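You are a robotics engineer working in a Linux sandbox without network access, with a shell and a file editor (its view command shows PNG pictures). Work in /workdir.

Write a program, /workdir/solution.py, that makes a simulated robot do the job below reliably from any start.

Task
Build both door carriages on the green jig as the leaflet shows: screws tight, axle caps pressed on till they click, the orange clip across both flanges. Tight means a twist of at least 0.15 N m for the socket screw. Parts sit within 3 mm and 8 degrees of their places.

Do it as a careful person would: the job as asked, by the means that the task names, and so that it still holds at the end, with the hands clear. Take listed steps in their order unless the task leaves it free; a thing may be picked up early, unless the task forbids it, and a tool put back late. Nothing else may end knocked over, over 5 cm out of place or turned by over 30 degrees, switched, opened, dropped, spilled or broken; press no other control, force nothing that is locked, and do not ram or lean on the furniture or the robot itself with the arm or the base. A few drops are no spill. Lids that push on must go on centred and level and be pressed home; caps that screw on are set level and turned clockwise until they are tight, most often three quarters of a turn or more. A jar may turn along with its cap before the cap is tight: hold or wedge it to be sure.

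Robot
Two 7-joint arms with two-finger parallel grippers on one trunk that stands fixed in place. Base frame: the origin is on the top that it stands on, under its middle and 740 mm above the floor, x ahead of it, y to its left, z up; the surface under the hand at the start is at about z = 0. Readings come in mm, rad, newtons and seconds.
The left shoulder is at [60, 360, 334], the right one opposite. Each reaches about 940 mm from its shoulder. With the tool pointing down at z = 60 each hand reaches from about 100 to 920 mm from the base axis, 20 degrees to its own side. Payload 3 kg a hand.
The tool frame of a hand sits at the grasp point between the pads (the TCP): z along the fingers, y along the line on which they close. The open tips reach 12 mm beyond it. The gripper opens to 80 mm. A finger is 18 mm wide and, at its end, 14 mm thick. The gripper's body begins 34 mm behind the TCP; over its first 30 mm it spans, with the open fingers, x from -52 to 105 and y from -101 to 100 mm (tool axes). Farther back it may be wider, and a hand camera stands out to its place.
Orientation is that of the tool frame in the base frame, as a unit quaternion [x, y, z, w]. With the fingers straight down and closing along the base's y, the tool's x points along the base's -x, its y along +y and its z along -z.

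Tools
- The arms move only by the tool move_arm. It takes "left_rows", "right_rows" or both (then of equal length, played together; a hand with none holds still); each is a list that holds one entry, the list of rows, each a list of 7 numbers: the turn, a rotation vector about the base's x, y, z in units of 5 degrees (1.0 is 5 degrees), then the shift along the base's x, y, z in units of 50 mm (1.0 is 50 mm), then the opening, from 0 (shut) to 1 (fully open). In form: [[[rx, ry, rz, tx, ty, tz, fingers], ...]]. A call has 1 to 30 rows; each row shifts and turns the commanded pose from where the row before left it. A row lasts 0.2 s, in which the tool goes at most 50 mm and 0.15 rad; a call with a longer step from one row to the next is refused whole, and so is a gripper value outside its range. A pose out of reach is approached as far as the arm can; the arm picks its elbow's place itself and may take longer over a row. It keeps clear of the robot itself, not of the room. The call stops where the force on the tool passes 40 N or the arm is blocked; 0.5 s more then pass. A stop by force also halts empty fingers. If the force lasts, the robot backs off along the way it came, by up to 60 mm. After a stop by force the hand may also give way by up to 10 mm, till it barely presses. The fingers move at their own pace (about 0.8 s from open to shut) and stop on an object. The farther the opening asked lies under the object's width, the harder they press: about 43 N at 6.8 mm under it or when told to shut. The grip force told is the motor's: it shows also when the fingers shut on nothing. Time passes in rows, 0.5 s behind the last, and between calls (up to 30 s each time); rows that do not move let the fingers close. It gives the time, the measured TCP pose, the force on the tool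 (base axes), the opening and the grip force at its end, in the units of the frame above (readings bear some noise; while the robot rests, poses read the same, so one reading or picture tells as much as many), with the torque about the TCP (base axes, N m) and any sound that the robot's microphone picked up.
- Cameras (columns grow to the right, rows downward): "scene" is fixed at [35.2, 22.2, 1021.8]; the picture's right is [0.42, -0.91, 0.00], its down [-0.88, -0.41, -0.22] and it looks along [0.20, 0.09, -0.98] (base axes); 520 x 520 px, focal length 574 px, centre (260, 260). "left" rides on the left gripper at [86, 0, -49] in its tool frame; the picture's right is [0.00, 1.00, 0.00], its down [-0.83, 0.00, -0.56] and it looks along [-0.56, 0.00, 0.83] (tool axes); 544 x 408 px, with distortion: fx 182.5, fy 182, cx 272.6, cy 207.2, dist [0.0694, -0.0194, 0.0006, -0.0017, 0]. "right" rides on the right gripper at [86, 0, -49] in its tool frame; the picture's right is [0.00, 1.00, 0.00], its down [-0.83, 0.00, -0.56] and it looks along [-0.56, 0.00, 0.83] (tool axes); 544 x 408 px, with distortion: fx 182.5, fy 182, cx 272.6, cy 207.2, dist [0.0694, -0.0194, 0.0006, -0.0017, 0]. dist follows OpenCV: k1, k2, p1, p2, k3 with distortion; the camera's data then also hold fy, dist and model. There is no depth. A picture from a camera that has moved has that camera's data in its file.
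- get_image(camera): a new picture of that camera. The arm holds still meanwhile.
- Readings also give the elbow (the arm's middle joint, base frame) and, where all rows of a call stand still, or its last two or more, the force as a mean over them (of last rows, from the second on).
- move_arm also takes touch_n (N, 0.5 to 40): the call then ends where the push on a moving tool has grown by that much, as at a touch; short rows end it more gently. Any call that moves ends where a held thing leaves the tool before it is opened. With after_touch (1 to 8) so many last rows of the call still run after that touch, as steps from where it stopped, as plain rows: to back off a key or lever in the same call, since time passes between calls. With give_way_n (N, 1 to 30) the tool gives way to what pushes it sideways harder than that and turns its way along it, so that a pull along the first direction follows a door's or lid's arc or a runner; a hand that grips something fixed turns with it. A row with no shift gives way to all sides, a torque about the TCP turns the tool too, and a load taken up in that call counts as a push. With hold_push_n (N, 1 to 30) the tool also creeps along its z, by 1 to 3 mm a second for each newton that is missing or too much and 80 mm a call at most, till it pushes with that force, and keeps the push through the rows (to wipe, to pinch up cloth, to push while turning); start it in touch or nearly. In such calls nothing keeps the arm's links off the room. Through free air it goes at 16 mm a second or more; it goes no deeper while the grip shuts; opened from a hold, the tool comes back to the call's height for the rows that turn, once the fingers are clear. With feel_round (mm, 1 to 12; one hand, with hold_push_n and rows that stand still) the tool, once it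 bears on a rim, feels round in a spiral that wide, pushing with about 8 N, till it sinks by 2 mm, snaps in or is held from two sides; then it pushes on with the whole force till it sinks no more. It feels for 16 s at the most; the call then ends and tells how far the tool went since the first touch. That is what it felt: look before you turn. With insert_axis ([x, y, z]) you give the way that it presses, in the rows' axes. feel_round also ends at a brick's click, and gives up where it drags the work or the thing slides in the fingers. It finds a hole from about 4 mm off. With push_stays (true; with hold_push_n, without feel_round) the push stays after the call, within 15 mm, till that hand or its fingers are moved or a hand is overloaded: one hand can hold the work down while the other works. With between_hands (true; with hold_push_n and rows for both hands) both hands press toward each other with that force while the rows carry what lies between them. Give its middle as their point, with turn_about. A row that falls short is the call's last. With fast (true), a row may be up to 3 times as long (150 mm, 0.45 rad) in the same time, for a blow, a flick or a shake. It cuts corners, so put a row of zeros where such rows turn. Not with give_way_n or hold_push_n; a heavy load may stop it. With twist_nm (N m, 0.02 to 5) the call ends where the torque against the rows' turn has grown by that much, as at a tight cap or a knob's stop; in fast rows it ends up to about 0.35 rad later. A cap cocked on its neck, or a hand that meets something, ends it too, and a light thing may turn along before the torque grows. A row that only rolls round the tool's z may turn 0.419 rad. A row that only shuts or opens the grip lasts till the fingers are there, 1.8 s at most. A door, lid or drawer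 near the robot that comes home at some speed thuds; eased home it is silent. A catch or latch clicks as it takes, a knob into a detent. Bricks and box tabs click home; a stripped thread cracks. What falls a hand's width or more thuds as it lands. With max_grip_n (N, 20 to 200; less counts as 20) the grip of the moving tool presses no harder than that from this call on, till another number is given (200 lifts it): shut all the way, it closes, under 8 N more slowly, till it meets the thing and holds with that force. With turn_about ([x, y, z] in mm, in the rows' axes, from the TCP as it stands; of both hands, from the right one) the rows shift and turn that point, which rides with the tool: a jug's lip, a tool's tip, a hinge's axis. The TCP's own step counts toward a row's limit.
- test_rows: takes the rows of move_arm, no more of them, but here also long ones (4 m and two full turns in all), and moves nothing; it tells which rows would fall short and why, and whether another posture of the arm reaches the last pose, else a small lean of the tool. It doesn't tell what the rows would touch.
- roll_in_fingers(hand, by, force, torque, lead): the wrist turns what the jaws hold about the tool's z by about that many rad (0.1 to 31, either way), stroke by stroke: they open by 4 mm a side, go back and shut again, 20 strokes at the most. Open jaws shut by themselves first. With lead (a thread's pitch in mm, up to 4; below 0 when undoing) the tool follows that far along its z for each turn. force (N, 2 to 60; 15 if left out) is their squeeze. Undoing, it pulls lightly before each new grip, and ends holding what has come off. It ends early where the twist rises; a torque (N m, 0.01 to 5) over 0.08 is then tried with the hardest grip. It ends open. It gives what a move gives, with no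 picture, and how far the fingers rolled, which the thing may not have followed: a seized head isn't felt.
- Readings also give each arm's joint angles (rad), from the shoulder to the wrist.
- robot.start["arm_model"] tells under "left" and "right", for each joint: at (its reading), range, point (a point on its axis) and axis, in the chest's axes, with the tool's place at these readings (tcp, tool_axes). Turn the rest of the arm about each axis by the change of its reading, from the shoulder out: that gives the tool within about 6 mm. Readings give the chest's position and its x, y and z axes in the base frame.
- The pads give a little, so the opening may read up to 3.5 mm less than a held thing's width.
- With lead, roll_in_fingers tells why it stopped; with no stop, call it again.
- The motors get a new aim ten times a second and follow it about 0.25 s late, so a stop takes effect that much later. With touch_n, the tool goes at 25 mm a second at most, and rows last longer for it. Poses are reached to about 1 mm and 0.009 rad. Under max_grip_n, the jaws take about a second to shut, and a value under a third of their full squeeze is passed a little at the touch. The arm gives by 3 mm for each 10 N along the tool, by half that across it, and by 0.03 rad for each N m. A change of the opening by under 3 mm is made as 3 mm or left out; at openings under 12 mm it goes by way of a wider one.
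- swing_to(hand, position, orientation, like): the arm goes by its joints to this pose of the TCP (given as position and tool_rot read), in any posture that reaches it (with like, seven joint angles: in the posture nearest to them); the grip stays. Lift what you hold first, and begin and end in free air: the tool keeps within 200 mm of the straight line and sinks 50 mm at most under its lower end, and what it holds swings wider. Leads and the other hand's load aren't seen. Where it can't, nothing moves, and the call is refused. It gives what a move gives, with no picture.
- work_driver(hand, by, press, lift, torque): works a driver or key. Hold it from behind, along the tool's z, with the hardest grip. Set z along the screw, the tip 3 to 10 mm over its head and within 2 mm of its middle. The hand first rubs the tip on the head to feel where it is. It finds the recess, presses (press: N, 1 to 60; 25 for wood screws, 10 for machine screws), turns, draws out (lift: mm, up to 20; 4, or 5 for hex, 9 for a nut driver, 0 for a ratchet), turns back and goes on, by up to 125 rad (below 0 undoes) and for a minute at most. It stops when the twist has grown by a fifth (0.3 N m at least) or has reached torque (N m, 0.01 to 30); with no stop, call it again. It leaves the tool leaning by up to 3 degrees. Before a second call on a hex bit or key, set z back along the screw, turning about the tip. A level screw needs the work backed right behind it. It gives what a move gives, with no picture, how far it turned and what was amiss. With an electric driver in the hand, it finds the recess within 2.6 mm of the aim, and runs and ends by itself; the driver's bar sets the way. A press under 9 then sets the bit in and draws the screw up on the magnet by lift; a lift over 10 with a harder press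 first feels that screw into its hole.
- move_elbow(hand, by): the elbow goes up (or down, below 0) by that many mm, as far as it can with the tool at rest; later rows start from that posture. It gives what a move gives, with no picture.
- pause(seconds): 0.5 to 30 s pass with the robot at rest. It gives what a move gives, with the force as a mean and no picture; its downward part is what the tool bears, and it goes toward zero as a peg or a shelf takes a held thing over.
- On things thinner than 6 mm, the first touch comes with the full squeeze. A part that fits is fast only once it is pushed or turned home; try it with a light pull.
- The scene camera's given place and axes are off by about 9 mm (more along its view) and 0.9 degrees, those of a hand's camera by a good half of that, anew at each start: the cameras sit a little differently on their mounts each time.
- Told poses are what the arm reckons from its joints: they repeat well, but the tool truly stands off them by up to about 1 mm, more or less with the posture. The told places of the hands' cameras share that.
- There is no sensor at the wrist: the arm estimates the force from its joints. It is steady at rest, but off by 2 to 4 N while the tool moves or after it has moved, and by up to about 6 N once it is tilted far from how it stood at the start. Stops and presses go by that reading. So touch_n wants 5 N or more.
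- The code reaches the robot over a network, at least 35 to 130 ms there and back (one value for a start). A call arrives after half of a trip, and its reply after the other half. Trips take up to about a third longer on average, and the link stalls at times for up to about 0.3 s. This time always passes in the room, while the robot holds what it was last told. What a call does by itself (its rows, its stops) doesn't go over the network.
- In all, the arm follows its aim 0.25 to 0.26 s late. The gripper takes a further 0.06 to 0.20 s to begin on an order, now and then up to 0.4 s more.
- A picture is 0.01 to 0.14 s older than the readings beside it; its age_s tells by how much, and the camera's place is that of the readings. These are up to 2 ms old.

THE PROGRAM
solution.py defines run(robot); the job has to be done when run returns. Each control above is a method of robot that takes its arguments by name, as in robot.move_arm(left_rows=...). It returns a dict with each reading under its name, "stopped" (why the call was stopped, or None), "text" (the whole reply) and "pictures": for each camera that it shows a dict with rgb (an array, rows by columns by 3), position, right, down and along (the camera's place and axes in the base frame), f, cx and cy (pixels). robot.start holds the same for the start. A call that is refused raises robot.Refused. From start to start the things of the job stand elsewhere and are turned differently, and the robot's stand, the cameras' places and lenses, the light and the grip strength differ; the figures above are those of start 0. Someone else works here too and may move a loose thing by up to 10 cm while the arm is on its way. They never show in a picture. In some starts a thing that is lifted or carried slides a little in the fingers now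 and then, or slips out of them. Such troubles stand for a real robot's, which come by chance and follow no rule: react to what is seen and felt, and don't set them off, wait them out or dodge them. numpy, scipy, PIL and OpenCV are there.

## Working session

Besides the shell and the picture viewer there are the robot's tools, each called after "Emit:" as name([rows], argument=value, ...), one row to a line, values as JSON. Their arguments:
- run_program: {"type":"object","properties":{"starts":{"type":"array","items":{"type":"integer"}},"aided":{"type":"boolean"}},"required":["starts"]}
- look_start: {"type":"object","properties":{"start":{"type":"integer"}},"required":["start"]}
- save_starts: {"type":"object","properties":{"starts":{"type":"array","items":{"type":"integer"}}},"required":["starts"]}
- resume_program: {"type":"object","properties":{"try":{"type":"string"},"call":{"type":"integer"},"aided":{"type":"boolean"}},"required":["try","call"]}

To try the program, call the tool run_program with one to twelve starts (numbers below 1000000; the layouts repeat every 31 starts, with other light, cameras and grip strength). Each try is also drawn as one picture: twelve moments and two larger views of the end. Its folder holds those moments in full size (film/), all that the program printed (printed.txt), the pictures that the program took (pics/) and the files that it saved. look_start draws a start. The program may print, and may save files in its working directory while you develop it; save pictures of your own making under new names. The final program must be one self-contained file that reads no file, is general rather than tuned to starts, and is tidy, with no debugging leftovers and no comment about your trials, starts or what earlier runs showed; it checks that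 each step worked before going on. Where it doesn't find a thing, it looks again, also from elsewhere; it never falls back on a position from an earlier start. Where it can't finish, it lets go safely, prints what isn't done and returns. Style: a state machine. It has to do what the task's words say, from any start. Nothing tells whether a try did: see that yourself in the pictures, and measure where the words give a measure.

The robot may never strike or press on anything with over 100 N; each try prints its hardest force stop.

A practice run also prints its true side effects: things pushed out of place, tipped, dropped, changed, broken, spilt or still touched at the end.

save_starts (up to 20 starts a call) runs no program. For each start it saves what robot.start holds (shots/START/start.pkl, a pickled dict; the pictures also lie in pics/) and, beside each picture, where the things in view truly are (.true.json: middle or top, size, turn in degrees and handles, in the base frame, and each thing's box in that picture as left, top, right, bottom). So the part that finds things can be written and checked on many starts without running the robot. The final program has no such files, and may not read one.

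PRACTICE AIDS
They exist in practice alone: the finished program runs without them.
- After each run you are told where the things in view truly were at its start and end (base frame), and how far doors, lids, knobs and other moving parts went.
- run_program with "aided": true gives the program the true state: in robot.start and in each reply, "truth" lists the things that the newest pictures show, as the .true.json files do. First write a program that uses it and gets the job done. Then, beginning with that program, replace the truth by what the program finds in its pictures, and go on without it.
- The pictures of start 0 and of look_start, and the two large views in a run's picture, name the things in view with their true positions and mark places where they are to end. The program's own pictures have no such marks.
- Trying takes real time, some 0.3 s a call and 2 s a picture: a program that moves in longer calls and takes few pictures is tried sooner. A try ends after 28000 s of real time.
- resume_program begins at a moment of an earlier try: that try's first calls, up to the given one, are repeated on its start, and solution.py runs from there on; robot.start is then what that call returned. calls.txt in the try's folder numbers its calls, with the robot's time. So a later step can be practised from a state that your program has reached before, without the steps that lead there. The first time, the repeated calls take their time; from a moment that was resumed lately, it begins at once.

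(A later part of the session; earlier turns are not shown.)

```bash
cd /workdir; cat src/50_chain.py src/55_room.py
```

```text
# ------------------------------------------------------------------------------------------ kinematics

def ball_row(start, end, radius, count):
    return [(*point, radius) for point in np.linspace(start, end, count)]


def finger_points():
    """Outline of the finger on the +y side, for a shut gripper."""
    points = [(x, y, TIP) for x in np.linspace(-9, 9, 4) for y in np.linspace(0, 14.5, 4)]
    for z, inner, outer in ((8, 0, 15.5), (3, 0, 16.5), (-3, 0, 18), (-10, 5, 21), (-18, 10, 25), (-27, 10, 26)):
        middle = (inner + outer) / 2
        points += [(x, y, z) for x in (-9, 9) for y in (inner, middle, outer)] + [(0, outer, z)]
    return np.array(points, float)


TIP = 12.7                      # how far the finger tips reach beyond the TCP
FINGER = finger_points()
PALM = np.array(                # gripper body, camera and wrist flange as balls in the tool frame
    [ball for x in (-15, 15) for z in (-51, -78, -105) for ball in ball_row((x, -85, z), (x, 85, z), 17, 8)]
    + ball_row((-36, -25, -56), (-36, 25, -56), 17, 3) + ball_row((-36, -25, -85), (-36, 25, -85), 17, 3)
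    + ball_row((90, -8, -48), (90, 8, -48), 17, 2) + ball_row((72, 0, -70), (42, 0, -98), 14, 3)
    + ball_row((45, -45, -135), (45, 45, -135), 30, 3) + ball_row((0, 0, -140), (0, 0, -240), 50, 4))


class Chain:
    """Kinematics of one arm; all methods work on stacks of postures."""

    def __init__(self, model, chest, sign):
        self.sign = sign
        self.rest = np.array(model['at'])
        self.low, self.high = np.array(model['range']).T
        self.points = np.array(model['point']) + chest
        self.axes = unit(np.array(model['axis']))
        self.cross = np.cross(np.eye(3)[None], self.axes[:, None])
        self.tool = rigid(np.array(model['tcp']) + chest,
                          Rotation.from_matrix(np.array(model['tool_axes']).T).as_matrix())
        self.shoulder = self.points[0]

    def forward(self, joints):
        """Tool poses, and a point and the direction of each joint's axis."""
        angles = (joints - self.rest)[:, :, None, None]
        turns = np.eye(3) + np.sin(angles) * self.cross + (1 - np.cos(angles)) * (self.cross @ self.cross)
        pose = np.tile(np.eye(4), (len(joints), 1, 1))
        rotation, shift = pose[:, :3, :3], pose[:, :3, 3]
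        points, axes = np.empty((2, len(joints), 7, 3))
        for k in range(7):
            points[:, k] = rotation @ self.points[k] + shift
            axes[:, k] = rotation @ self.axes[k]
            rotation[:] = rotation @ turns[:, k]
            shift[:] = points[:, k] - rotation @ self.points[k]
        return pose @ self.tool, points, axes

    def step_toward(self, joints, goals, damping):
        """Least joint motion toward the goals, the projector onto the arm's free motion, and the error left."""
        pose, points, axes = self.forward(joints)
        error = np.hstack([(goals[:, :3, 3] - pose[:, :3, 3]) / 1000, turn_between(pose, goals)])
        columns = np.concatenate([np.cross(axes, pose[:, None, :3, 3] - points) / 1000, axes], axis=2)
        jacobian = columns.transpose(0, 2, 1)
        pseudo = columns @ np.linalg.inv(jacobian @ columns + damping * np.eye(6))
        return (pseudo @ error[..., None])[..., 0], np.eye(7) - pseudo @ jacobian, error

    def guess(self, goals):
        """A posture with the elbow up that is near the one for each goal."""
        wrist = goals[:, :3, 3] - 207 * goals[:, :3, 2] - self.shoulder
        azimuth = np.arctan2(wrist[:, 1], wrist[:, 0])
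        yaw = np.arctan2(-goals[:, 0, 1], goals[:, 1, 1])
        reach = np.clip((norm(wrist[:, :2]) - 300) / 500, 0, 1)
        middle = (self.low[6] + self.high[6]) / 2
        roll = (self.sign * (azimuth - yaw) - middle + np.pi) % (2 * np.pi) - np.pi + middle
        zero = np.zeros(len(goals))
        return np.stack([self.sign * azimuth, reach - 0.1, zero, 2.9 - 1.7 * reach, zero, 0.3 + 0.7 * reach, roll], 1)

    def solve(self, goals, seeds=None, swivel=0.0):
        """Postures with the elbow up that reach the goals, and whether they do so inside the joints' ranges."""
        joints = self.guess(goals) if seeds is None else np.array(seeds, float)
        spare = np.array([0.1, 0.1, 0.1, 0.03, 0.15, 0.12, 0.15])
        for round_ in range(14):
            step, free, error = self.step_toward(joints, goals, 1e-3 if round_ < 6 else 1e-5)
            if round_ < 10:
                step -= np.clip(free[:, :, 2] * (joints[:, 2] - swivel)[:, None] / (free[:, 2, 2:3] + 0.05), -0.3, 0.3)
            step /= np.maximum(1, np.abs(step).max(1) / 0.6)[:, None]
            joints = np.clip(joints + step, self.low - 0.4, self.high + [0.4, 0.4, 0.4, 0.1, 0.4, 0.4, 0.4])
        inside = ((joints > self.low + spare) & (joints < self.high - spare)).all(1)
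        return joints, inside & (norm(error[:, :3]) < 5e-4) & (norm(error[:, 3:]) < 5e-3)

    def track(self, joints, poses):
        """The postures that the robot takes when it follows the poses from the given posture."""
        joints, postures = joints[None], []
        for pose in poses:
            for share in (0.5, 1.0, 1.0):
                joints = joints + share * self.step_toward(joints, pose[None], 1e-6)[0]
            postures.append(joints[0])
        return np.array(postures)

    def limbs(self, joints):
        """Tool poses, and balls (x, y, z, radius) that cover shoulder, upper arm, forearm and wrist."""
        pose, points, axes = self.forward(joints)
        shoulder, upper, elbow, wrist = points[:, 0], points[:, 2], points[:, 3], points[:, 4]
        along, side = self.sign * axes[:, 4], self.sign * axes[:, 5]
        rows = ((shoulder - 62 * axes[:, 1], shoulder + 62 * axes[:, 1], 62, 3),
                (shoulder, upper, 60, 6),
                (elbow - 58 * axes[:, 3], elbow + 58 * axes[:, 3], 58, 3),
                (wrist - 384 * along, wrist - 220 * along, 58, 4),
                (wrist - 190 * along + 50 * side, wrist - 50 * along + 90 * side, 42, 4),
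                (wrist, wrist + 80 * side, 52, 3))
        balls = [np.c_[start + (end - start) * s, np.full(len(joints), radius)]
                 for start, end, radius, count in rows for s in np.linspace(0, 1, count)]
        return pose, np.stack(balls, 1)


# ------------------------------------------------------------------------------------------------ room

FAR = 30.0                      # clearances are worked out up to this distance
UNSEEN = Kind('unseen things', [Box((-100, -900, 0), (900, 900, 108))])
UNSEEN_LEAFLET = Kind('unseen leaflet', [Box((0, -700, -300), (400, 700, 310))])


class Room:
    """What is known of the things around the robot, and how much room they leave to an arm."""

    def __init__(self):
        self.arms, self.working = [], None
        self.body = [Thing(POST, frame()), Thing(MAST, frame(-12, 0, 103, pitch=-10.5))]
        self.fixtures = [Thing(UNSEEN, frame()), Thing(UNSEEN_LEAFLET, frame(470) @ LEAN)]
        self.jig = None
        self.loose = []                         # parts that lie about
        self.fitted = []                        # parts that are in their places on the jig
        self.traces = []                        # spots near which a part went missing

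    @property
    def things(self):
        return self.fixtures + self.loose + self.fitted + ([self.jig] if self.jig else [])

    def learn_fixtures(self, views):
        """Finds the jig, the leaflet and the key in its holder; tells whether they were all there."""
        jig, key = find_fixture(JIG, views), find_fixture(KEY, views)
        leaflet = find_leaflet(views)
        if jig is None or leaflet is None:
            return False
        for camera in {view.camera for view in views}:
            own = [view for view in views if view.camera is camera]
            camera.shift = camera.shift + (jig.pose - fit_edges(jig, own, ON_TOP, rough=(3,))[0])[:3, 3] * [1, 1, 0]
        for view in views:
            view.remount()
        if jig.pose[0, 1] < 0:
            jig.pose = jig.pose @ frame(yaw=180)            # the side for the flanges is marked toward the robot
        self.jig, upright = jig, leaflet.pose @ inverse(LEAN)
        self.fixtures = [leaflet, Thing(STAND, upright), Thing(WALL, frame(upright[0, 3])), Thing(TABS, jig.pose)]
        if key is None:
            return False
        near = sorted(views, key=lambda view: norm(view.eye - key.middle))[:6]
        fits = [fit_edges(Thing(HOLDER, key.pose @ frame(yaw=yaw)), near, ON_TOP / 2, [key], fine=(5, 3, 2, 1.5))
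                for yaw in (0, 180)]
        self.fixtures += [key, Thing(HOLDER, max(fits, key=lambda fit: fit[1])[0])]
        return True

    def ground(self, view, pixel):
        """Height of the top that a thing seen at this pixel lies on."""
        for thing in self.things:
            if thing.kind in (JIG, BRACKET, BLOCK, CLIP, WHEEL, HOLDER) and thing not in self.fitted:
                base = thing.kind.solids[-1 if thing.kind is WHEEL else 0]
                top = carry(thing.pose, base.corners)[:, 2].max()
                spot = view.land(pixel, top + 5)[0] - 5 * UP
                if base.distance(carry(inverse(thing.pose), spot)) < 1.5:
                    return top
        return 0.0

    def usable(self, view):
        """Mask of the pixels in which loose parts may be looked for."""
        hidden = cover(view, self.fixtures + self.body + self.fitted + [arm.foot for arm in self.arms], 2)
        for ball in view.others:
            points = ball[:3] + ball[3] * ROUND
            if view.depth(points).min() > 10:
                view.paint(hidden, points)
        return view.open & (1 - hidden)

    def observe(self, view):
        """Brings the list of loose parts up to date with a picture; gives the parts that it shows."""
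        usable, shown = self.usable(view), []
        for kind, rests in RESTS.items():
            known = [thing for thing in self.loose if thing.kind is kind]
            solid = [thing for thing in self.things if thing.kind is not kind]
            ground = self.ground if kind is SCREW else self.table_or_jig
            sightings = [seen for seen in spot_things(view, kind, rests, usable, ground, solid)
                         if seen.sound and not (kind is SCREW and beyond_table(view, seen.thing))]
            for seen in sorted(sightings, key=lambda seen: -seen.score):
                same = min(known, key=lambda thing: norm(thing.middle - seen.thing.middle), default=None)
                apart = np.inf if same is None else norm(same.middle - seen.thing.middle)
                if apart > max(0.7 * kind.radius, 24 * (kind is SCREW)) + 3:
                    self.loose.append(seen.thing)
                    shown.append(seen.thing)
                    continue
                if seen.thing.doubt < 1.2 * same.doubt or apart > 2 + 2 * seen.thing.doubt:
                    same.pose, same.doubt = seen.thing.pose, seen.thing.doubt
                known.remove(same)
                shown.append(same)
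            for thing in known:
                if self.is_gone(thing, view, usable):
                    self.loose.remove(thing)
                    self.traces.append(thing.middle)
            if kind is BRACKET:
                usable &= 1 - cover(view, [thing for thing in shown if thing.kind is kind]) * (view.colour('black') < 0.2)
        return shown

    def table_or_jig(self, view, pixel):
        top = self.jig.kind.solids[0]
        on_jig = top.distance(carry(inverse(self.jig.pose), view.land(pixel, top.high[2] + 6)[0] - 6 * UP)) < 0.1
        return top.high[2] if on_jig else 0.0

    def is_gone(self, thing, view, usable):
        """Whether the view looks well at the thing's place and does not show it there."""
        if norm(thing.middle - view.eye) > 330 or not view.shows(thing.middle[None])[0]:
            return False
        others = [other for other in self.loose if other is not thing and other.hides(thing.middle[None], view.eye)[0]]
        outline, shown = rate(view, thing, usable)
        return not others and shown > 0.7 and outline < (0.4 if norm(thing.middle - view.eye) < 200 else 0.1)

    @staticmethod
    def hand_balls(opening, load):
        """Fingers, carried part and gripper in the tool frame, swollen by the room that each of them needs."""
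        finger = FINGER + [0, opening / 2, 0]
        small = [finger, finger * [1, -1, 1]] + ([] if load is None else [load.skin[::len(load.kind.skin) // 70 + 1]])
        small = np.vstack(small)
        return np.c_[small, np.full(len(small), 1.0)], PALM + [0, 0, 0, 3]

    def clearance(self, arm, joints, opening, load=None, skip=()):
        """For each posture, the room left around the arm in mm; below 0 it is too close to something.

        An arm that is not the one at work is judged as if the other arm had been parked for it.
        """
        poses, limbs = arm.chain.limbs(joints)
        small, palm = self.hand_balls(opening, load)
        hand = np.vstack([small, palm])
        centres = np.concatenate([carry(poses, hand[:, :3]), limbs[:, :, :3]], 1)
        radii = np.r_[hand[:, 3], limbs[0, :, 3] + 5]
        big = slice(len(small), None)
        room = np.full(centres.shape[:2], FAR)
        room[:, big] = np.minimum(centres[:, big, 2] - radii[big], FAR)
        room[:, :len(small)][centres[:, :len(small), 2] < -0.5] = -1
        for thing in self.things + self.body + [other.foot for other in self.arms]:
            if thing in skip:
                continue
            reach = thing.kind.radius + thing.kind.margin + radii + FAR
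            near = ((centres - thing.middle) ** 2).sum(-1) < reach ** 2
            if thing is arm.foot:
                near[:, len(hand):len(hand) + 16] = False
            if near.any():
                left = thing.distance(centres[near]) - np.broadcast_to(radii, near.shape)[near]
                room[near] = np.minimum(room[near], left)
        least = room.min(1)
        palms = slice(len(small), len(hand))
        apart = norm(centres[:, palms, None] - limbs[:, None, :9, :3]) - radii[palms, None] - limbs[0, :9, 3]
        least = np.minimum(least, apart.min((1, 2)) - 16)
        for other in self.arms:
            if other is not arm:
                balls = other.balls(other.parking if other is self.working else other.joints)
                balls = balls[norm(balls[:, None, :3] - centres[:, -30::2].reshape(-1, 3)).min(1) < 330]
                if len(balls):
                    apart = norm(centres[:, big, None] - balls[:, :3]) - radii[big, None] - balls[:, 3]
                    least = np.minimum(least, apart.min((1, 2)) - 15)
        return least


def beyond_table(view, thing):
    """Whether what looks like a thing on the table has the grey floor around it."""
    around = thing.middle + 24 * ROUND[ROUND[:, 2] == 0]
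    floor = view.sample(np.maximum(view.colour('grey'), view.colour('black')), around)[view.shows(around)]
    return thing.middle[2] < 10 and floor.sum() > 0.55 * len(floor)


def find_fixture(kind, views):
    """The one thing of its kind that stands on the table, fitted to all views."""
    sightings = [seen for view in views for seen in spot_things(view, kind, [(LEVEL, 180)], view.open, lambda *_: 0.0)]
    best = sorted(sightings, key=lambda seen: -seen.score * seen.shown)[:3]
    fits = [fit_edges(seen.thing, views, ON_TOP, rough=(6, 3)) for seen in best if seen.outline > 0.6]
    return Thing(kind, max(fits, key=lambda fit: fit[1])[0]) if fits else None


def find_leaflet(views):
    """The leaflet, from where its paper ends at the bottom and at the sides."""
    across, up = np.linspace(-190, 190, 16), np.linspace(30, 130, 4)
    inside = carry(LEAN, [(0, y, 14) for y in across] + [(0, 196 * side, z) for z in up for side in BOTH])
    outside = np.vstack([[(-14, y, 0) for y in across], carry(LEAN, [(0, 224 * side, z) for z in up for side in BOTH])])
    places = np.array([(x, y, 0) for x in range(440, 660, 8) for y in range(-340, 400, 12)], float)
    votes = np.zeros(len(places))
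    for view in views:
        if view.eye[0] > 250 and view.pose[0, 2] > 0.1:
            image = (2 * view.colour('paper') - 1) * view.open
            for points, sign in ((inside, 1), (outside, -1)):
                votes += sign * view.sample(image, (places[:, None] + points).reshape(-1, 3)).reshape(len(places), -1).sum(1)
    if votes.max() < 40:
        return None
    start = Thing(LEAFLET, frame(*places[votes.argmax()]) @ LEAN)
    near = [view for view in views if norm(view.eye - start.pose[:3, 3]) < 480]
    return Thing(LEAFLET, fit_edges(start, near, ON_TOP * 2, rough=(14, 8, 4), fine=())[0])
```

```bash
cd /workdir; cat src/60_arm.py src/70_plan.py
```

```text
# ---------------------------------------------------------------------------------------------- motion

STILL = (0.0,) * 6


class Blocked(Trouble):
    """The arm did not get where it was sent."""


class Dropped(Trouble):
    """The part left the fingers."""


class Link:
    """Calls the robot and keeps its latest readings."""

    def __init__(self, robot):
        self.robot, self.readings = robot, robot.start

    def call(self, control, **arguments):
        try:
            self.readings = getattr(self.robot, control)(**arguments)
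        except self.robot.Refused as refusal:
            raise Blocked(f'{control} was refused: {refusal}') from None
        return self.readings


class Arm:
    """Moves one arm: straight short moves, and travel along planned ways."""

    def __init__(self, link, room, side):
        start = link.robot.start
        self.link, self.room, self.side = link, room, side
        self.sign = 1 if side == 'right' else -1
        self.chain = Chain(start['arm_model'][side], np.array(start['chest position']), self.sign)
        self.foot = Thing(FOOT, frame(*self.chain.shoulder[:2]))
        self.camera = Camera()
        self.order = float(np.clip(self.opening, 0, 80))       # the opening that the fingers are told to keep
        self.load = None                                       # the carried part, in the tool frame
        self.berth = tool_frame(*self.chain.shoulder[:2] + [185, -295 * self.sign], 270, -58 * self.sign)
        self.parking = self.chain.solve(self.berth[None])[0][0]
        room.arms.append(self)

    def reading(self, name):
        return np.array(self.link.readings[f'{self.side}_{name}'], float)

    @property
    def told(self):
        return rigid(self.reading('position'), Rotation.from_quat(self.reading('tool_rot')).as_matrix())

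    @property
    def pose(self):
        return shifted(self.told @ self.camera.fingers, self.camera.shift)

    def as_told(self, pose):
        return shifted(pose, -self.camera.shift) @ inverse(self.camera.fingers)

    @property
    def joints(self):
        return self.reading('joint angles')

    @property
    def opening(self):
        return float(self.reading('opening'))

    def look(self):
        picture = self.link.robot.get_image(camera=self.side)['pictures'][self.side]
        others = np.vstack([arm.balls(arm.joints) for arm in self.room.arms if arm is not self])
        return View(self.camera, picture, self.told, self.opening, others)

    def balls(self, joints):
        pose, limbs = self.chain.limbs(joints[None])
        hand = np.array([(0, y, z, 48) for y in (-62, 0, 62) for z in (-30, -90)] + [(80, 0, -60, 35)]
                        + ball_row((0, 0, -140), (0, 0, -240), 55, 3), float)
        return np.vstack([limbs[0], np.c_[carry(pose[0], hand[:, :3]), hand[:, 3]]])

    def clearance(self, joints, opening=None, skip=()):
        return self.room.clearance(self, joints, self.opening if opening is None else opening, self.load, skip)

    def play(self, steps, **options):
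        """One call with a row for each step (turn in rad, shift in mm); gives the reason if it stopped."""
        rows = [[*np.degrees(step[:3]) / 5, *step[3:] / 50, self.order / 80] for step in np.array(steps, float)]
        reply = self.link.call('move_arm', **{f'{self.side}_rows': [np.array(rows).tolist()]}, **options)
        self.check_load()
        return reply['stopped']

    def send(self, poses, rests=0, **options):
        """One call that leads the tool from where it is through the poses."""
        stops = np.array([self.told, *map(self.as_told, poses)])
        steps = np.c_[turn_between(stops[:-1], stops[1:]), np.diff(stops[:, :3, 3], axis=0)]
        return self.play([*steps, *[STILL] * rests], **options)

    def check_load(self):
        if self.load and self.opening < 1.5:
            self.load = None
            self.room.traces.append(self.pose[:3, 3] * [1, 1, 0])
            raise Dropped('the part left the fingers')

    def move(self, poses, rests=0):
        """Follows the poses through free air."""
        for first in range(0, len(poses), 28):
            batch = poses[first:first + 28]
            stopped = self.send(batch, rests if first + 28 >= len(poses) else 0)
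            distance, angle = gap(self.pose, batch[-1])
            if stopped or distance > 5 or angle > 3:
                raise Blocked(stopped or f'the {self.side} arm fell short')

    def line(self, goal, step=20.0, rests=0):
        self.move(between(self.pose, goal, step, 0.12), rests)

    def settle(self, goal, step=20.0):
        """A straight move that is repeated until the tool stands well over the goal."""
        for _ in range(3):
            self.line(goal, step, rests=1)
            if norm((self.pose - goal)[:2, 3]) < 0.45:
                return

    def feel(self, goal, force=7.0, step=4.0):
        """Goes toward the goal until it touches something; tells whether it did."""
        poses = between(self.pose, goal, step, 0.1)
        return any(self.send(poses[first:first + 30], touch_n=force) for first in range(0, len(poses), 30))

    def feel_round(self, reach, force):
        """Presses the part down on a rim and circles until it sinks in."""
        self.play([STILL] * 3, hold_push_n=force, feel_round=reach, insert_axis=[0, 0, -1])

    def roll(self, degrees, **options):
        """Turns the tool about its own z, which is clockwise from above; tells whether it was stopped."""
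        count = int(abs(degrees) // 20) + 1
        return bool(self.play([[*self.told[:3, 2] * np.radians(degrees) / count, 0, 0, 0]] * count, **options))

    def grip(self, opening):
        self.order = float(np.clip(opening, 0, 80))
        if opening > 0:
            self.load = None
        self.play([STILL])

    def swing(self, pose, posture):
        told = self.as_told(pose)
        reply = self.link.call('swing_to', hand=self.side, position=told[:3, 3].tolist(), like=posture.tolist(),
                               orientation=Rotation.from_matrix(told[:3, :3]).as_quat().tolist())
        self.check_load()
        if reply['stopped']:
            raise Blocked(reply['stopped'])

    def stretch(self, start, end, step):
        """Postures between two others, near enough together to be rows of one call."""
        poses = self.chain.forward(np.linspace(start, end, 13))[0]
        most = max(norm(np.diff(poses[:, :3, 3], axis=0)).max() / step,
                   norm(turn_between(poses[:-1], poses[1:])).max() / 0.125, np.abs(end - start).max() / 12 / 0.2)
        return np.linspace(start, end, max(1, int(np.ceil(12 * most))) + 1)[1:]

    def detours(self, start, end):
        """Lists of postures to pass on the way, the plainest first."""
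        yield []
        ends = np.array([start, end])
        poses = self.chain.forward(ends)[0]
        outward = unit((poses[:, :3, 3] - self.chain.shoulder) * [1, 1, 0])
        for height, out in ((25, 0), (60, 15), (110, 30), (110, -60), (190, 40), (190, -90)):
            raised, fine = self.chain.solve(shifted(poses, height * UP + out * outward), ends)
            if fine.any():
                yield list(raised[fine])
        random = np.random.default_rng(0)
        for count in range(150):
            vias = ends + random.normal(size=(2, 7)) * [0.35, 0.3, 0, 0.3, 0.3, 0.35, 0.6] - [0, 0.25, 0, 0, 0, 0, 0]
            vias = np.clip(vias, self.chain.low + 0.2, self.chain.high - [0.2, 0.2, 0.2, 0.06, 0.2, 0.2, 0.2])
            yield [vias.mean(0)] if count % 3 == 0 else list(vias)

    def route(self, end, opening, step):
        """Postures that lead to the end posture and keep well clear of the room."""
        start, best = self.joints, (-np.inf, None)
        ends = self.clearance(np.array([start, end]), opening)
        for count, vias in enumerate(self.detours(start, end)):
            stops = [start, *vias, end]
            path = np.vstack([self.stretch(a, b, step) for a, b in zip(stops, stops[1:])])
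            dense = np.vstack([path, (path + np.vstack([start, path[:-1]])) / 2])
            away = norm((dense[:, None] - [start, end]) * [1, 1, 0.5, 1, 0.4, 0.6, 0.3])
            wanted = np.minimum(12, (np.minimum(ends, 12) - 1 + 30 * away).min(1))
            spare = (self.clearance(dense, opening) - wanted).min()
            if spare >= 0:
                return path
            best = max(best, (spare - 0.01 * len(path), path), key=lambda entry: entry[0])
            if count > 30 and best[0] > -7:
                break
        if best[0] < -9:
            raise Blocked(f'no clear way for the {self.side} arm')
        return best[1]

    def strays(self, postures, planned):
        """How far the elbow is from its planned place; huge where a joint is at its end."""
        elbows = self.chain.forward(np.vstack([postures, planned]))[1][:, 3]
        inside = ((postures > self.chain.low + 0.01) & (postures < self.chain.high - 0.01)).all(1)
        twisted = np.abs(postures - planned)[:, [2, 4]].max(1) > 1.1
        return np.where(inside & ~twisted, norm(elbows[:len(postures)] - elbows[len(postures):]), np.inf)

    def travel(self, goal, posture=None, opening=None):
        """Goes to the goal by a planned way, putting the elbow back wherever the robot would let it drift."""
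        if posture is None:
            (posture,), (fine,) = self.chain.solve(goal[None])
            if not fine:
                raise Blocked(f'out of reach of the {self.side} arm')
        if opening is not None:
            self.order = float(opening)
        width = max(self.opening, self.order)
        path = self.route(posture, width, 42.0 if self.load is None else 26.0)
        poses = self.chain.forward(path)[0]
        poses[-1] = goal
        done = 0
        while done < len(path):
            postures = self.chain.track(self.joints, poses[done:])
            floor = np.minimum(self.clearance(path[done:], width), 5) - 2
            fine = (self.strays(postures, path[done:]) < 110) & (self.clearance(postures, width) >= floor)
            count = len(fine) if fine.all() else int(np.argmin(fine))
            self.move(poses[done:done + count], rests=int(fine.all()))
            done += count
            if done < len(path):
                self.swing(poses[done], path[done])
                done += 1
        if self.strays(self.joints[None], posture[None])[0] > 60:
            self.swing(goal, posture)
        if abs(self.opening - self.order) > 3 and self.order > 0:
            self.grip(self.order)

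    def park(self):
        if gap(self.pose, self.berth)[0] > 10:
            self.room.working = None
            self.travel(self.berth)

    def take_over(self):
        """Makes this the arm at work, with the other one out of its way."""
        for arm in self.room.arms:
            if arm is not self:
                arm.park()
        self.room.working = self

# -------------------------------------------------------------------------------------------- planning

@dataclass(eq=False)
class Place:
    """Where one part belongs: at its anchors, which are points on the places that carry it."""
    name: str
    kind: Kind
    anchors: list
    entry: float = 0.0                          # how far above its seat the part first meets what carries it
    drop: float = 0.0                           # how far above its seat it is let go
    part: Thing = None
    done: bool = False

    @property
    def seat(self):
        poses = [carrier.pose for carrier, _ in self.anchors]
        points = np.array([carry(pose, point) for pose, (_, point) in zip(poses, self.anchors)])
        along = points[-1] - points[0] if len(points) > 1 else poses[0][:3, 0]
        return frame(*points.mean(0), np.degrees(np.arctan2(along[1], along[0])))

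    @property
    def pose(self):
        return self.part.pose if self.part else self.seat

    @property
    def hover(self):
        """How far above its seat the part is clear of everything on the jig."""
        return 58 - self.seat[2, 3]


def lay_out(jig):
    """All places, in the leaflet's order."""
    base = Place('jig', JIG, [], part=jig)
    brackets = [Place(f'{side} bracket', BRACKET, [(base, (x, 1, 18))], 10) for side, x in (('left', -75), ('right', 75))]
    blocks = [Place(f'block on the {on.name}', BLOCK, [(on, (0, 7, 4))], 6) for on in brackets]
    screws = [Place(f'screw in the {on.name}', SCREW, [(on, (0, -13.5, 0))], 14, 2.2) for on in blocks]
    axles = [(f'{side} axle of the {on.name}', on, x) for on in brackets for side, x in (('left', -37), ('right', 37))]
    wheels = [Place(f'wheel on the {name}', WHEEL, [(on, (x, 15.5, 6))], 19.5, 3.5) for name, on, x in axles]
    caps = [Place(f'cap on the {name}', CAP, [(on, (x, 15.5, 18.5))], 7) for name, on, x in axles]
    clip = Place('clip', CLIP, [(brackets[0], (43, -31.5, 15)), (brackets[1], (-43, -31.5, 15))], 11)
    return brackets + blocks + screws + wheels + caps + [clip]


@dataclass
class Site:
    """A spot for the fingers on a part that lies in its usual way, in the frame of the top under it."""
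    x: float
    y: float
    yaw: float                                  # of the tool, which closes across that direction
    width: float
    height: float                               # of the TCP of an upright tool
    cost: float = 0.0
    fits: bool = True                           # whether the part can go to its place in this grip


SITES = {
    BRACKET: [Site(x, -31.5, 0, 4, 20.5 + 2 * (x != 0), abs(x) / 8, abs(x) < 30) for x in (0, -26, 26, -46, 46)],
    BLOCK: [Site(0, y, 90, 22, 16, abs(y) / 3) for y in (0, -14, 14)] + [Site(0, 0, 0, 51, 16, 2, False)],
    SCREW: [Site(21.6, 0, 0, 13, 14.2), Site(13, 0, 90, 27, 14.2, 3, False)],
    WHEEL: [Site(0, 0, yaw, 34, 14.5) for yaw in range(0, 180, 15)],
    CAP: [Site(0, 0, yaw, 16, 14.5) for yaw in range(0, 180, 15)],
    CLIP: [Site(x, 0, 0, 14, 16, abs(x) / 6, abs(x) < 20) for x in (0, -15, 15, -34, 34)],
}
PINCH = 4.0                                     # the point of the tool's z that is set over a site


def loosened(width):
    """The opening at which the fingers just let go of a part."""
    return max(width + 6.5, 13.0)


def ground_frame(thing):
    return thing.pose @ inverse(RESTS[thing.kind][0][0])


def backed_off(poses, by):
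    """Tool poses drawn back, half along the fingers and half upward."""
    return shifted(poses, by * unit(UP - poses[..., :3, 2]))


@dataclass
class Grip:
    """One way for one arm to take a part."""
    arm: Arm
    thing: Thing
    site: Site
    local: np.ndarray                           # the tool in the frame of the top under the part
    skew: float                                 # by so many degrees the closing fingers will turn the part
    opening: float
    cost: float
    posture: np.ndarray = None                  # at the hover

    @property
    def pose(self):
        return ground_frame(self.thing) @ self.local

    @property
    def hover(self):
        return backed_off(self.pose, 55)

    @property
    def load(self):
        """The part in the tool frame, once the fingers have closed."""
        site = frame(self.site.x, self.site.y)
        turned = site @ frame(yaw=self.skew) @ inverse(site)
        return Thing(self.thing.kind, inverse(self.local) @ turned @ RESTS[self.thing.kind][0][0])


def ways_to_hold(kind, upright):
    """Sites, tool poses, skews and costs: the grips that let a part go straight to its place, or all the others."""
    for site, flip in itertools.product(SITES[kind], (0, 180)):
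        fitting = () if not site.fits else (0, 11, -11) if kind is not SCREW else (45, 41, 49) if flip == 0 else ()
        others = [tilt for tilt in (0, 11, -11, 22, -22, 34, -34, 45, 55) if tilt not in fitting]
        skews = (0, 22, -22) if kind in (SCREW, BLOCK, CLIP, BRACKET) and not upright else (0,)
        for tilt, skew in itertools.product(fitting if upright else fitting + tuple(others), skews):
            lean = np.radians(tilt)
            height = max(site.height, 1.2 + TIP * np.cos(lean) + 9 * abs(np.sin(lean)))
            local = frame(site.x, site.y, height, site.yaw + flip + skew) @ tool_frame(PINCH * np.sin(lean), 0, 0, 0, tilt)
            yield site, local, skew, site.cost + abs(tilt - (45 if kind is SCREW and upright else 0)) / 5 + abs(skew) / 3


class Planner:
    """Chooses grips, poses over the jig, free spots and viewpoints that the arms can reach without touching."""

    def __init__(self, room):
        self.room = room
        self.spoilt = []                        # tool poses from which a try came to nothing

    def effort(self, arm, postures, poses):
        """A cost for going to each posture: for the way, for a long reach, and for having failed there."""
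        start = arm.joints if arm is self.room.working else arm.parking
        cost = 0.5 * norm((postures - start) * [1, 1, 1, 1, 1, 1, 0.5]) + 1.5 * (arm is not self.room.working)
        cost += np.maximum(norm((poses[:, :3, 3] - arm.chain.shoulder)[:, :2]) - 650, 0) / 60
        for pose in self.spoilt:
            cost += 7 * ((norm(poses[:, :3, 3] - pose[:3, 3]) < 25) & (norm(turn_between(poses, pose)) < 0.3))
        return cost

    def free(self, arm, poses, opening, load=None, skip=(), seeds=None):
        """Postures for the tool poses, and the room around each; -1 where one is out of reach."""
        postures, fine = arm.chain.solve(poses, seeds)
        room = np.full(len(poses), -1.0)
        if fine.any():
            room[fine] = self.room.clearance(arm, postures[fine], opening, load, skip)
        return postures, room

    def grips(self, thing, upright, skip=()):
        """The grips on a part that touch nothing else, the best first."""
        ways, found = list(ways_to_hold(thing.kind, upright)), []
        lifts = (0, 2.5) if thing.pose[2, 3] > 8 or not upright else (0,)
        for arm, spare, lift in itertools.product(self.room.arms, (15, 7), lifts):
            grips = [Grip(arm, thing, site, shifted(local, lift * UP), skew,
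                          max(site.width + spare + abs(skew) / 2, 13), cost + 2.5 * (spare < 10) + 1.5 * lift)
                     for site, local, skew, cost in ways]
            for opening in {grip.opening for grip in grips}:
                found += self.sift([grip for grip in grips if grip.opening == opening], skip)
        return sorted(found, key=lambda grip: grip.cost)

    def sift(self, grips, skip):
        arm, thing, opening = grips[0].arm, grips[0].thing, grips[0].opening
        poses = np.array([grip.pose for grip in grips])
        low, room = self.free(arm, poses, opening, skip=skip)
        good = np.flatnonzero(room >= 0)
        if not len(good):
            return []
        hovers = backed_off(poses[good], 55)
        high, above = self.free(arm, hovers, opening, skip=skip, seeds=low[good])
        on_the_way = self.room.clearance(arm, 0.7 * low[good] + 0.3 * high, opening, skip=skip)
        others = [self.room.clearance(arm, low[good], width, skip=[thing, *skip]) for width in (grips[0].site.width, opening)]
        costs = self.effort(arm, high, hovers) + 0.6 * np.maximum(7 - np.min(others, 0), 0)
        for index, posture, cost in zip(good, high, costs):
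            grips[index].posture, grips[index].cost = posture, grips[index].cost + cost
        return [grips[index] for index in good[np.min([above - 2, on_the_way, *others], 0) >= 0]]

    def seating(self, arm, load, width, place):
        """The best pose for the tool with the part on its seat: cost, turn of the part, and posture above it."""
        turns = np.arange(0, 360, load.kind.period or 15)
        if not load.kind.period:
            turns = turns - heading(inverse(load.pose) @ frame(yaw=90)) + 90
        poses = np.array([place.seat @ frame(yaw=turn) @ inverse(load.pose) for turn in turns])
        low, room = self.free(arm, shifted(poses, (place.drop + 3.5 * (load.kind is SCREW)) * UP), loosened(width))
        hovers = shifted(poses, place.hover * UP)
        high, above = self.free(arm, hovers, width, load, seeds=low)
        across = np.abs(poses[:, :3, 1] @ place.seat[:3, 1])
        askew = {WHEEL: 1 - across, CAP: 1 - across, SCREW: across}.get(load.kind, 0)
        costs = 0.4 * self.effort(arm, high, hovers) + 3 * askew + 0.2 * np.maximum(10 - above, 0)
        costs[(room < 0) | (above < 0)] = np.inf
        best = np.argmin(costs)
        return costs[best], turns[best], high[best]

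    def direct(self, thing, place):
        """The best grip in which the part can go straight to its place, or None."""
        best, seatings = None, {}
        for grip in self.grips(thing, upright=True):
            if best and grip.cost > best.cost:
                break
            load = grip.load
            key = grip.arm, np.round(load.pose[:3, 0 if load.kind.period else 2:], 1).tobytes()
            if key not in seatings:
                seatings[key] = self.seating(grip.arm, load, grip.site.width, place)[0]
            grip.cost += seatings[key]
            if grip.cost < (best.cost if best else np.inf):
                best = grip
        return best

    def in_the_way(self, thing):
        """A loose part without which the fingers could get at the thing, or None."""
        near = [other for other in self.room.loose if other is not thing and thing.distance(other.skin).min() < 45]
        return next((other for other in near if self.grips(thing, False, [other]) and self.grips(other, False)), None)

    def free_spot(self, arm, load, width, place):
        """Tool pose and posture above it, for laying the part where it can then be taken straight to its place."""
        rest, here, jig = RESTS[load.kind][0][0], arm.pose[:3, 3], self.room.jig.middle
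        spots = np.array([(x, y, 6) for x in range(130, 540, 20) for y in jig[1] + np.arange(-340, 341, 20)])
        spots = spots[np.abs(spots[:, 1]) < 430]
        things = self.room.things + self.room.body + [other.foot for other in self.room.arms]
        room = np.min([thing.distance(spots) for thing in things], 0) - load.kind.radius
        costs = norm(spots - here) / 200 + norm(spots - jig) / 150 + np.maximum(55 - room, 0) / 10
        costs[room < 12] = np.inf
        fallback = None
        for _ in range(14):
            if not np.isfinite(costs.min()):
                break
            spot = spots[np.argmin(costs)]
            costs[norm(spots - spot) < 50] = np.inf
            middle = frame(*-carry(rest, load.kind.middle)[:2])
            lying = np.array([frame(*spot[:2], 0, yaw) @ middle @ rest for yaw in range(0, 360, 30)])
            poses = lying @ inverse(load.pose)
            low, below = self.free(arm, shifted(poses, 3 * UP), loosened(width) + 6, load)
            high, above = self.free(arm, backed_off(poses, 45), width, load, seeds=low)
            efforts = self.effort(arm, high, poses) + 0.4 * np.maximum(8 - below, 0)
            for index in [index for index in np.argsort(efforts) if min(below[index], above[index]) >= 0.5][:4]:
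                fallback = fallback or (poses[index], high[index])
                grip = self.direct(Thing(load.kind, lying[index]), place)
                if grip and grip.cost < 9:
                    return poses[index], high[index]
        if fallback is None:
            raise Trouble(f'no free spot for the {load.kind.name}')
        return fallback

    def vantage(self, point, distance, arms, unlike=None):
        """Arm, tool pose and posture for a clear look at a point, from another side than the eye unlike."""
        best = np.inf, None
        for arm in arms:
            turns = np.array([tool_frame(0, 0, 0, yaw, tilt) for yaw in range(0, 360, 30) for tilt in (15, 0, 32, -15)])
            sights = turns[:, :3, :3] @ unit(np.array([-0.45, 0, 0.89]))
            eyes = point - distance * sights
            poses = shifted(turns, eyes - turns[:, :3, :3] @ EYE)
            postures, room = self.free(arm, poses, arm.opening, arm.load)
            costs = self.effort(arm, postures, poses) + 0.3 * np.maximum(15 - room, 0) + 4 * sights[:, 2] + 4
            solid = self.room.fixtures + self.room.body + [other.foot for other in self.room.arms]
            for index in np.flatnonzero(room > 3):
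                cost = costs[index] + 8 * any(thing.hides(point[None] + 5 * UP, eyes[index])[0] for thing in solid)
                if unlike is not None:
                    cost += 30 * max(0.7 - norm(unit(unlike - point) + sights[index]), 0)
                if cost < best[0]:
                    best = cost, (arm, poses[index], postures[index])
        if best[1] is None:
            raise Trouble('no viewpoint within reach')
        return best[1]
```

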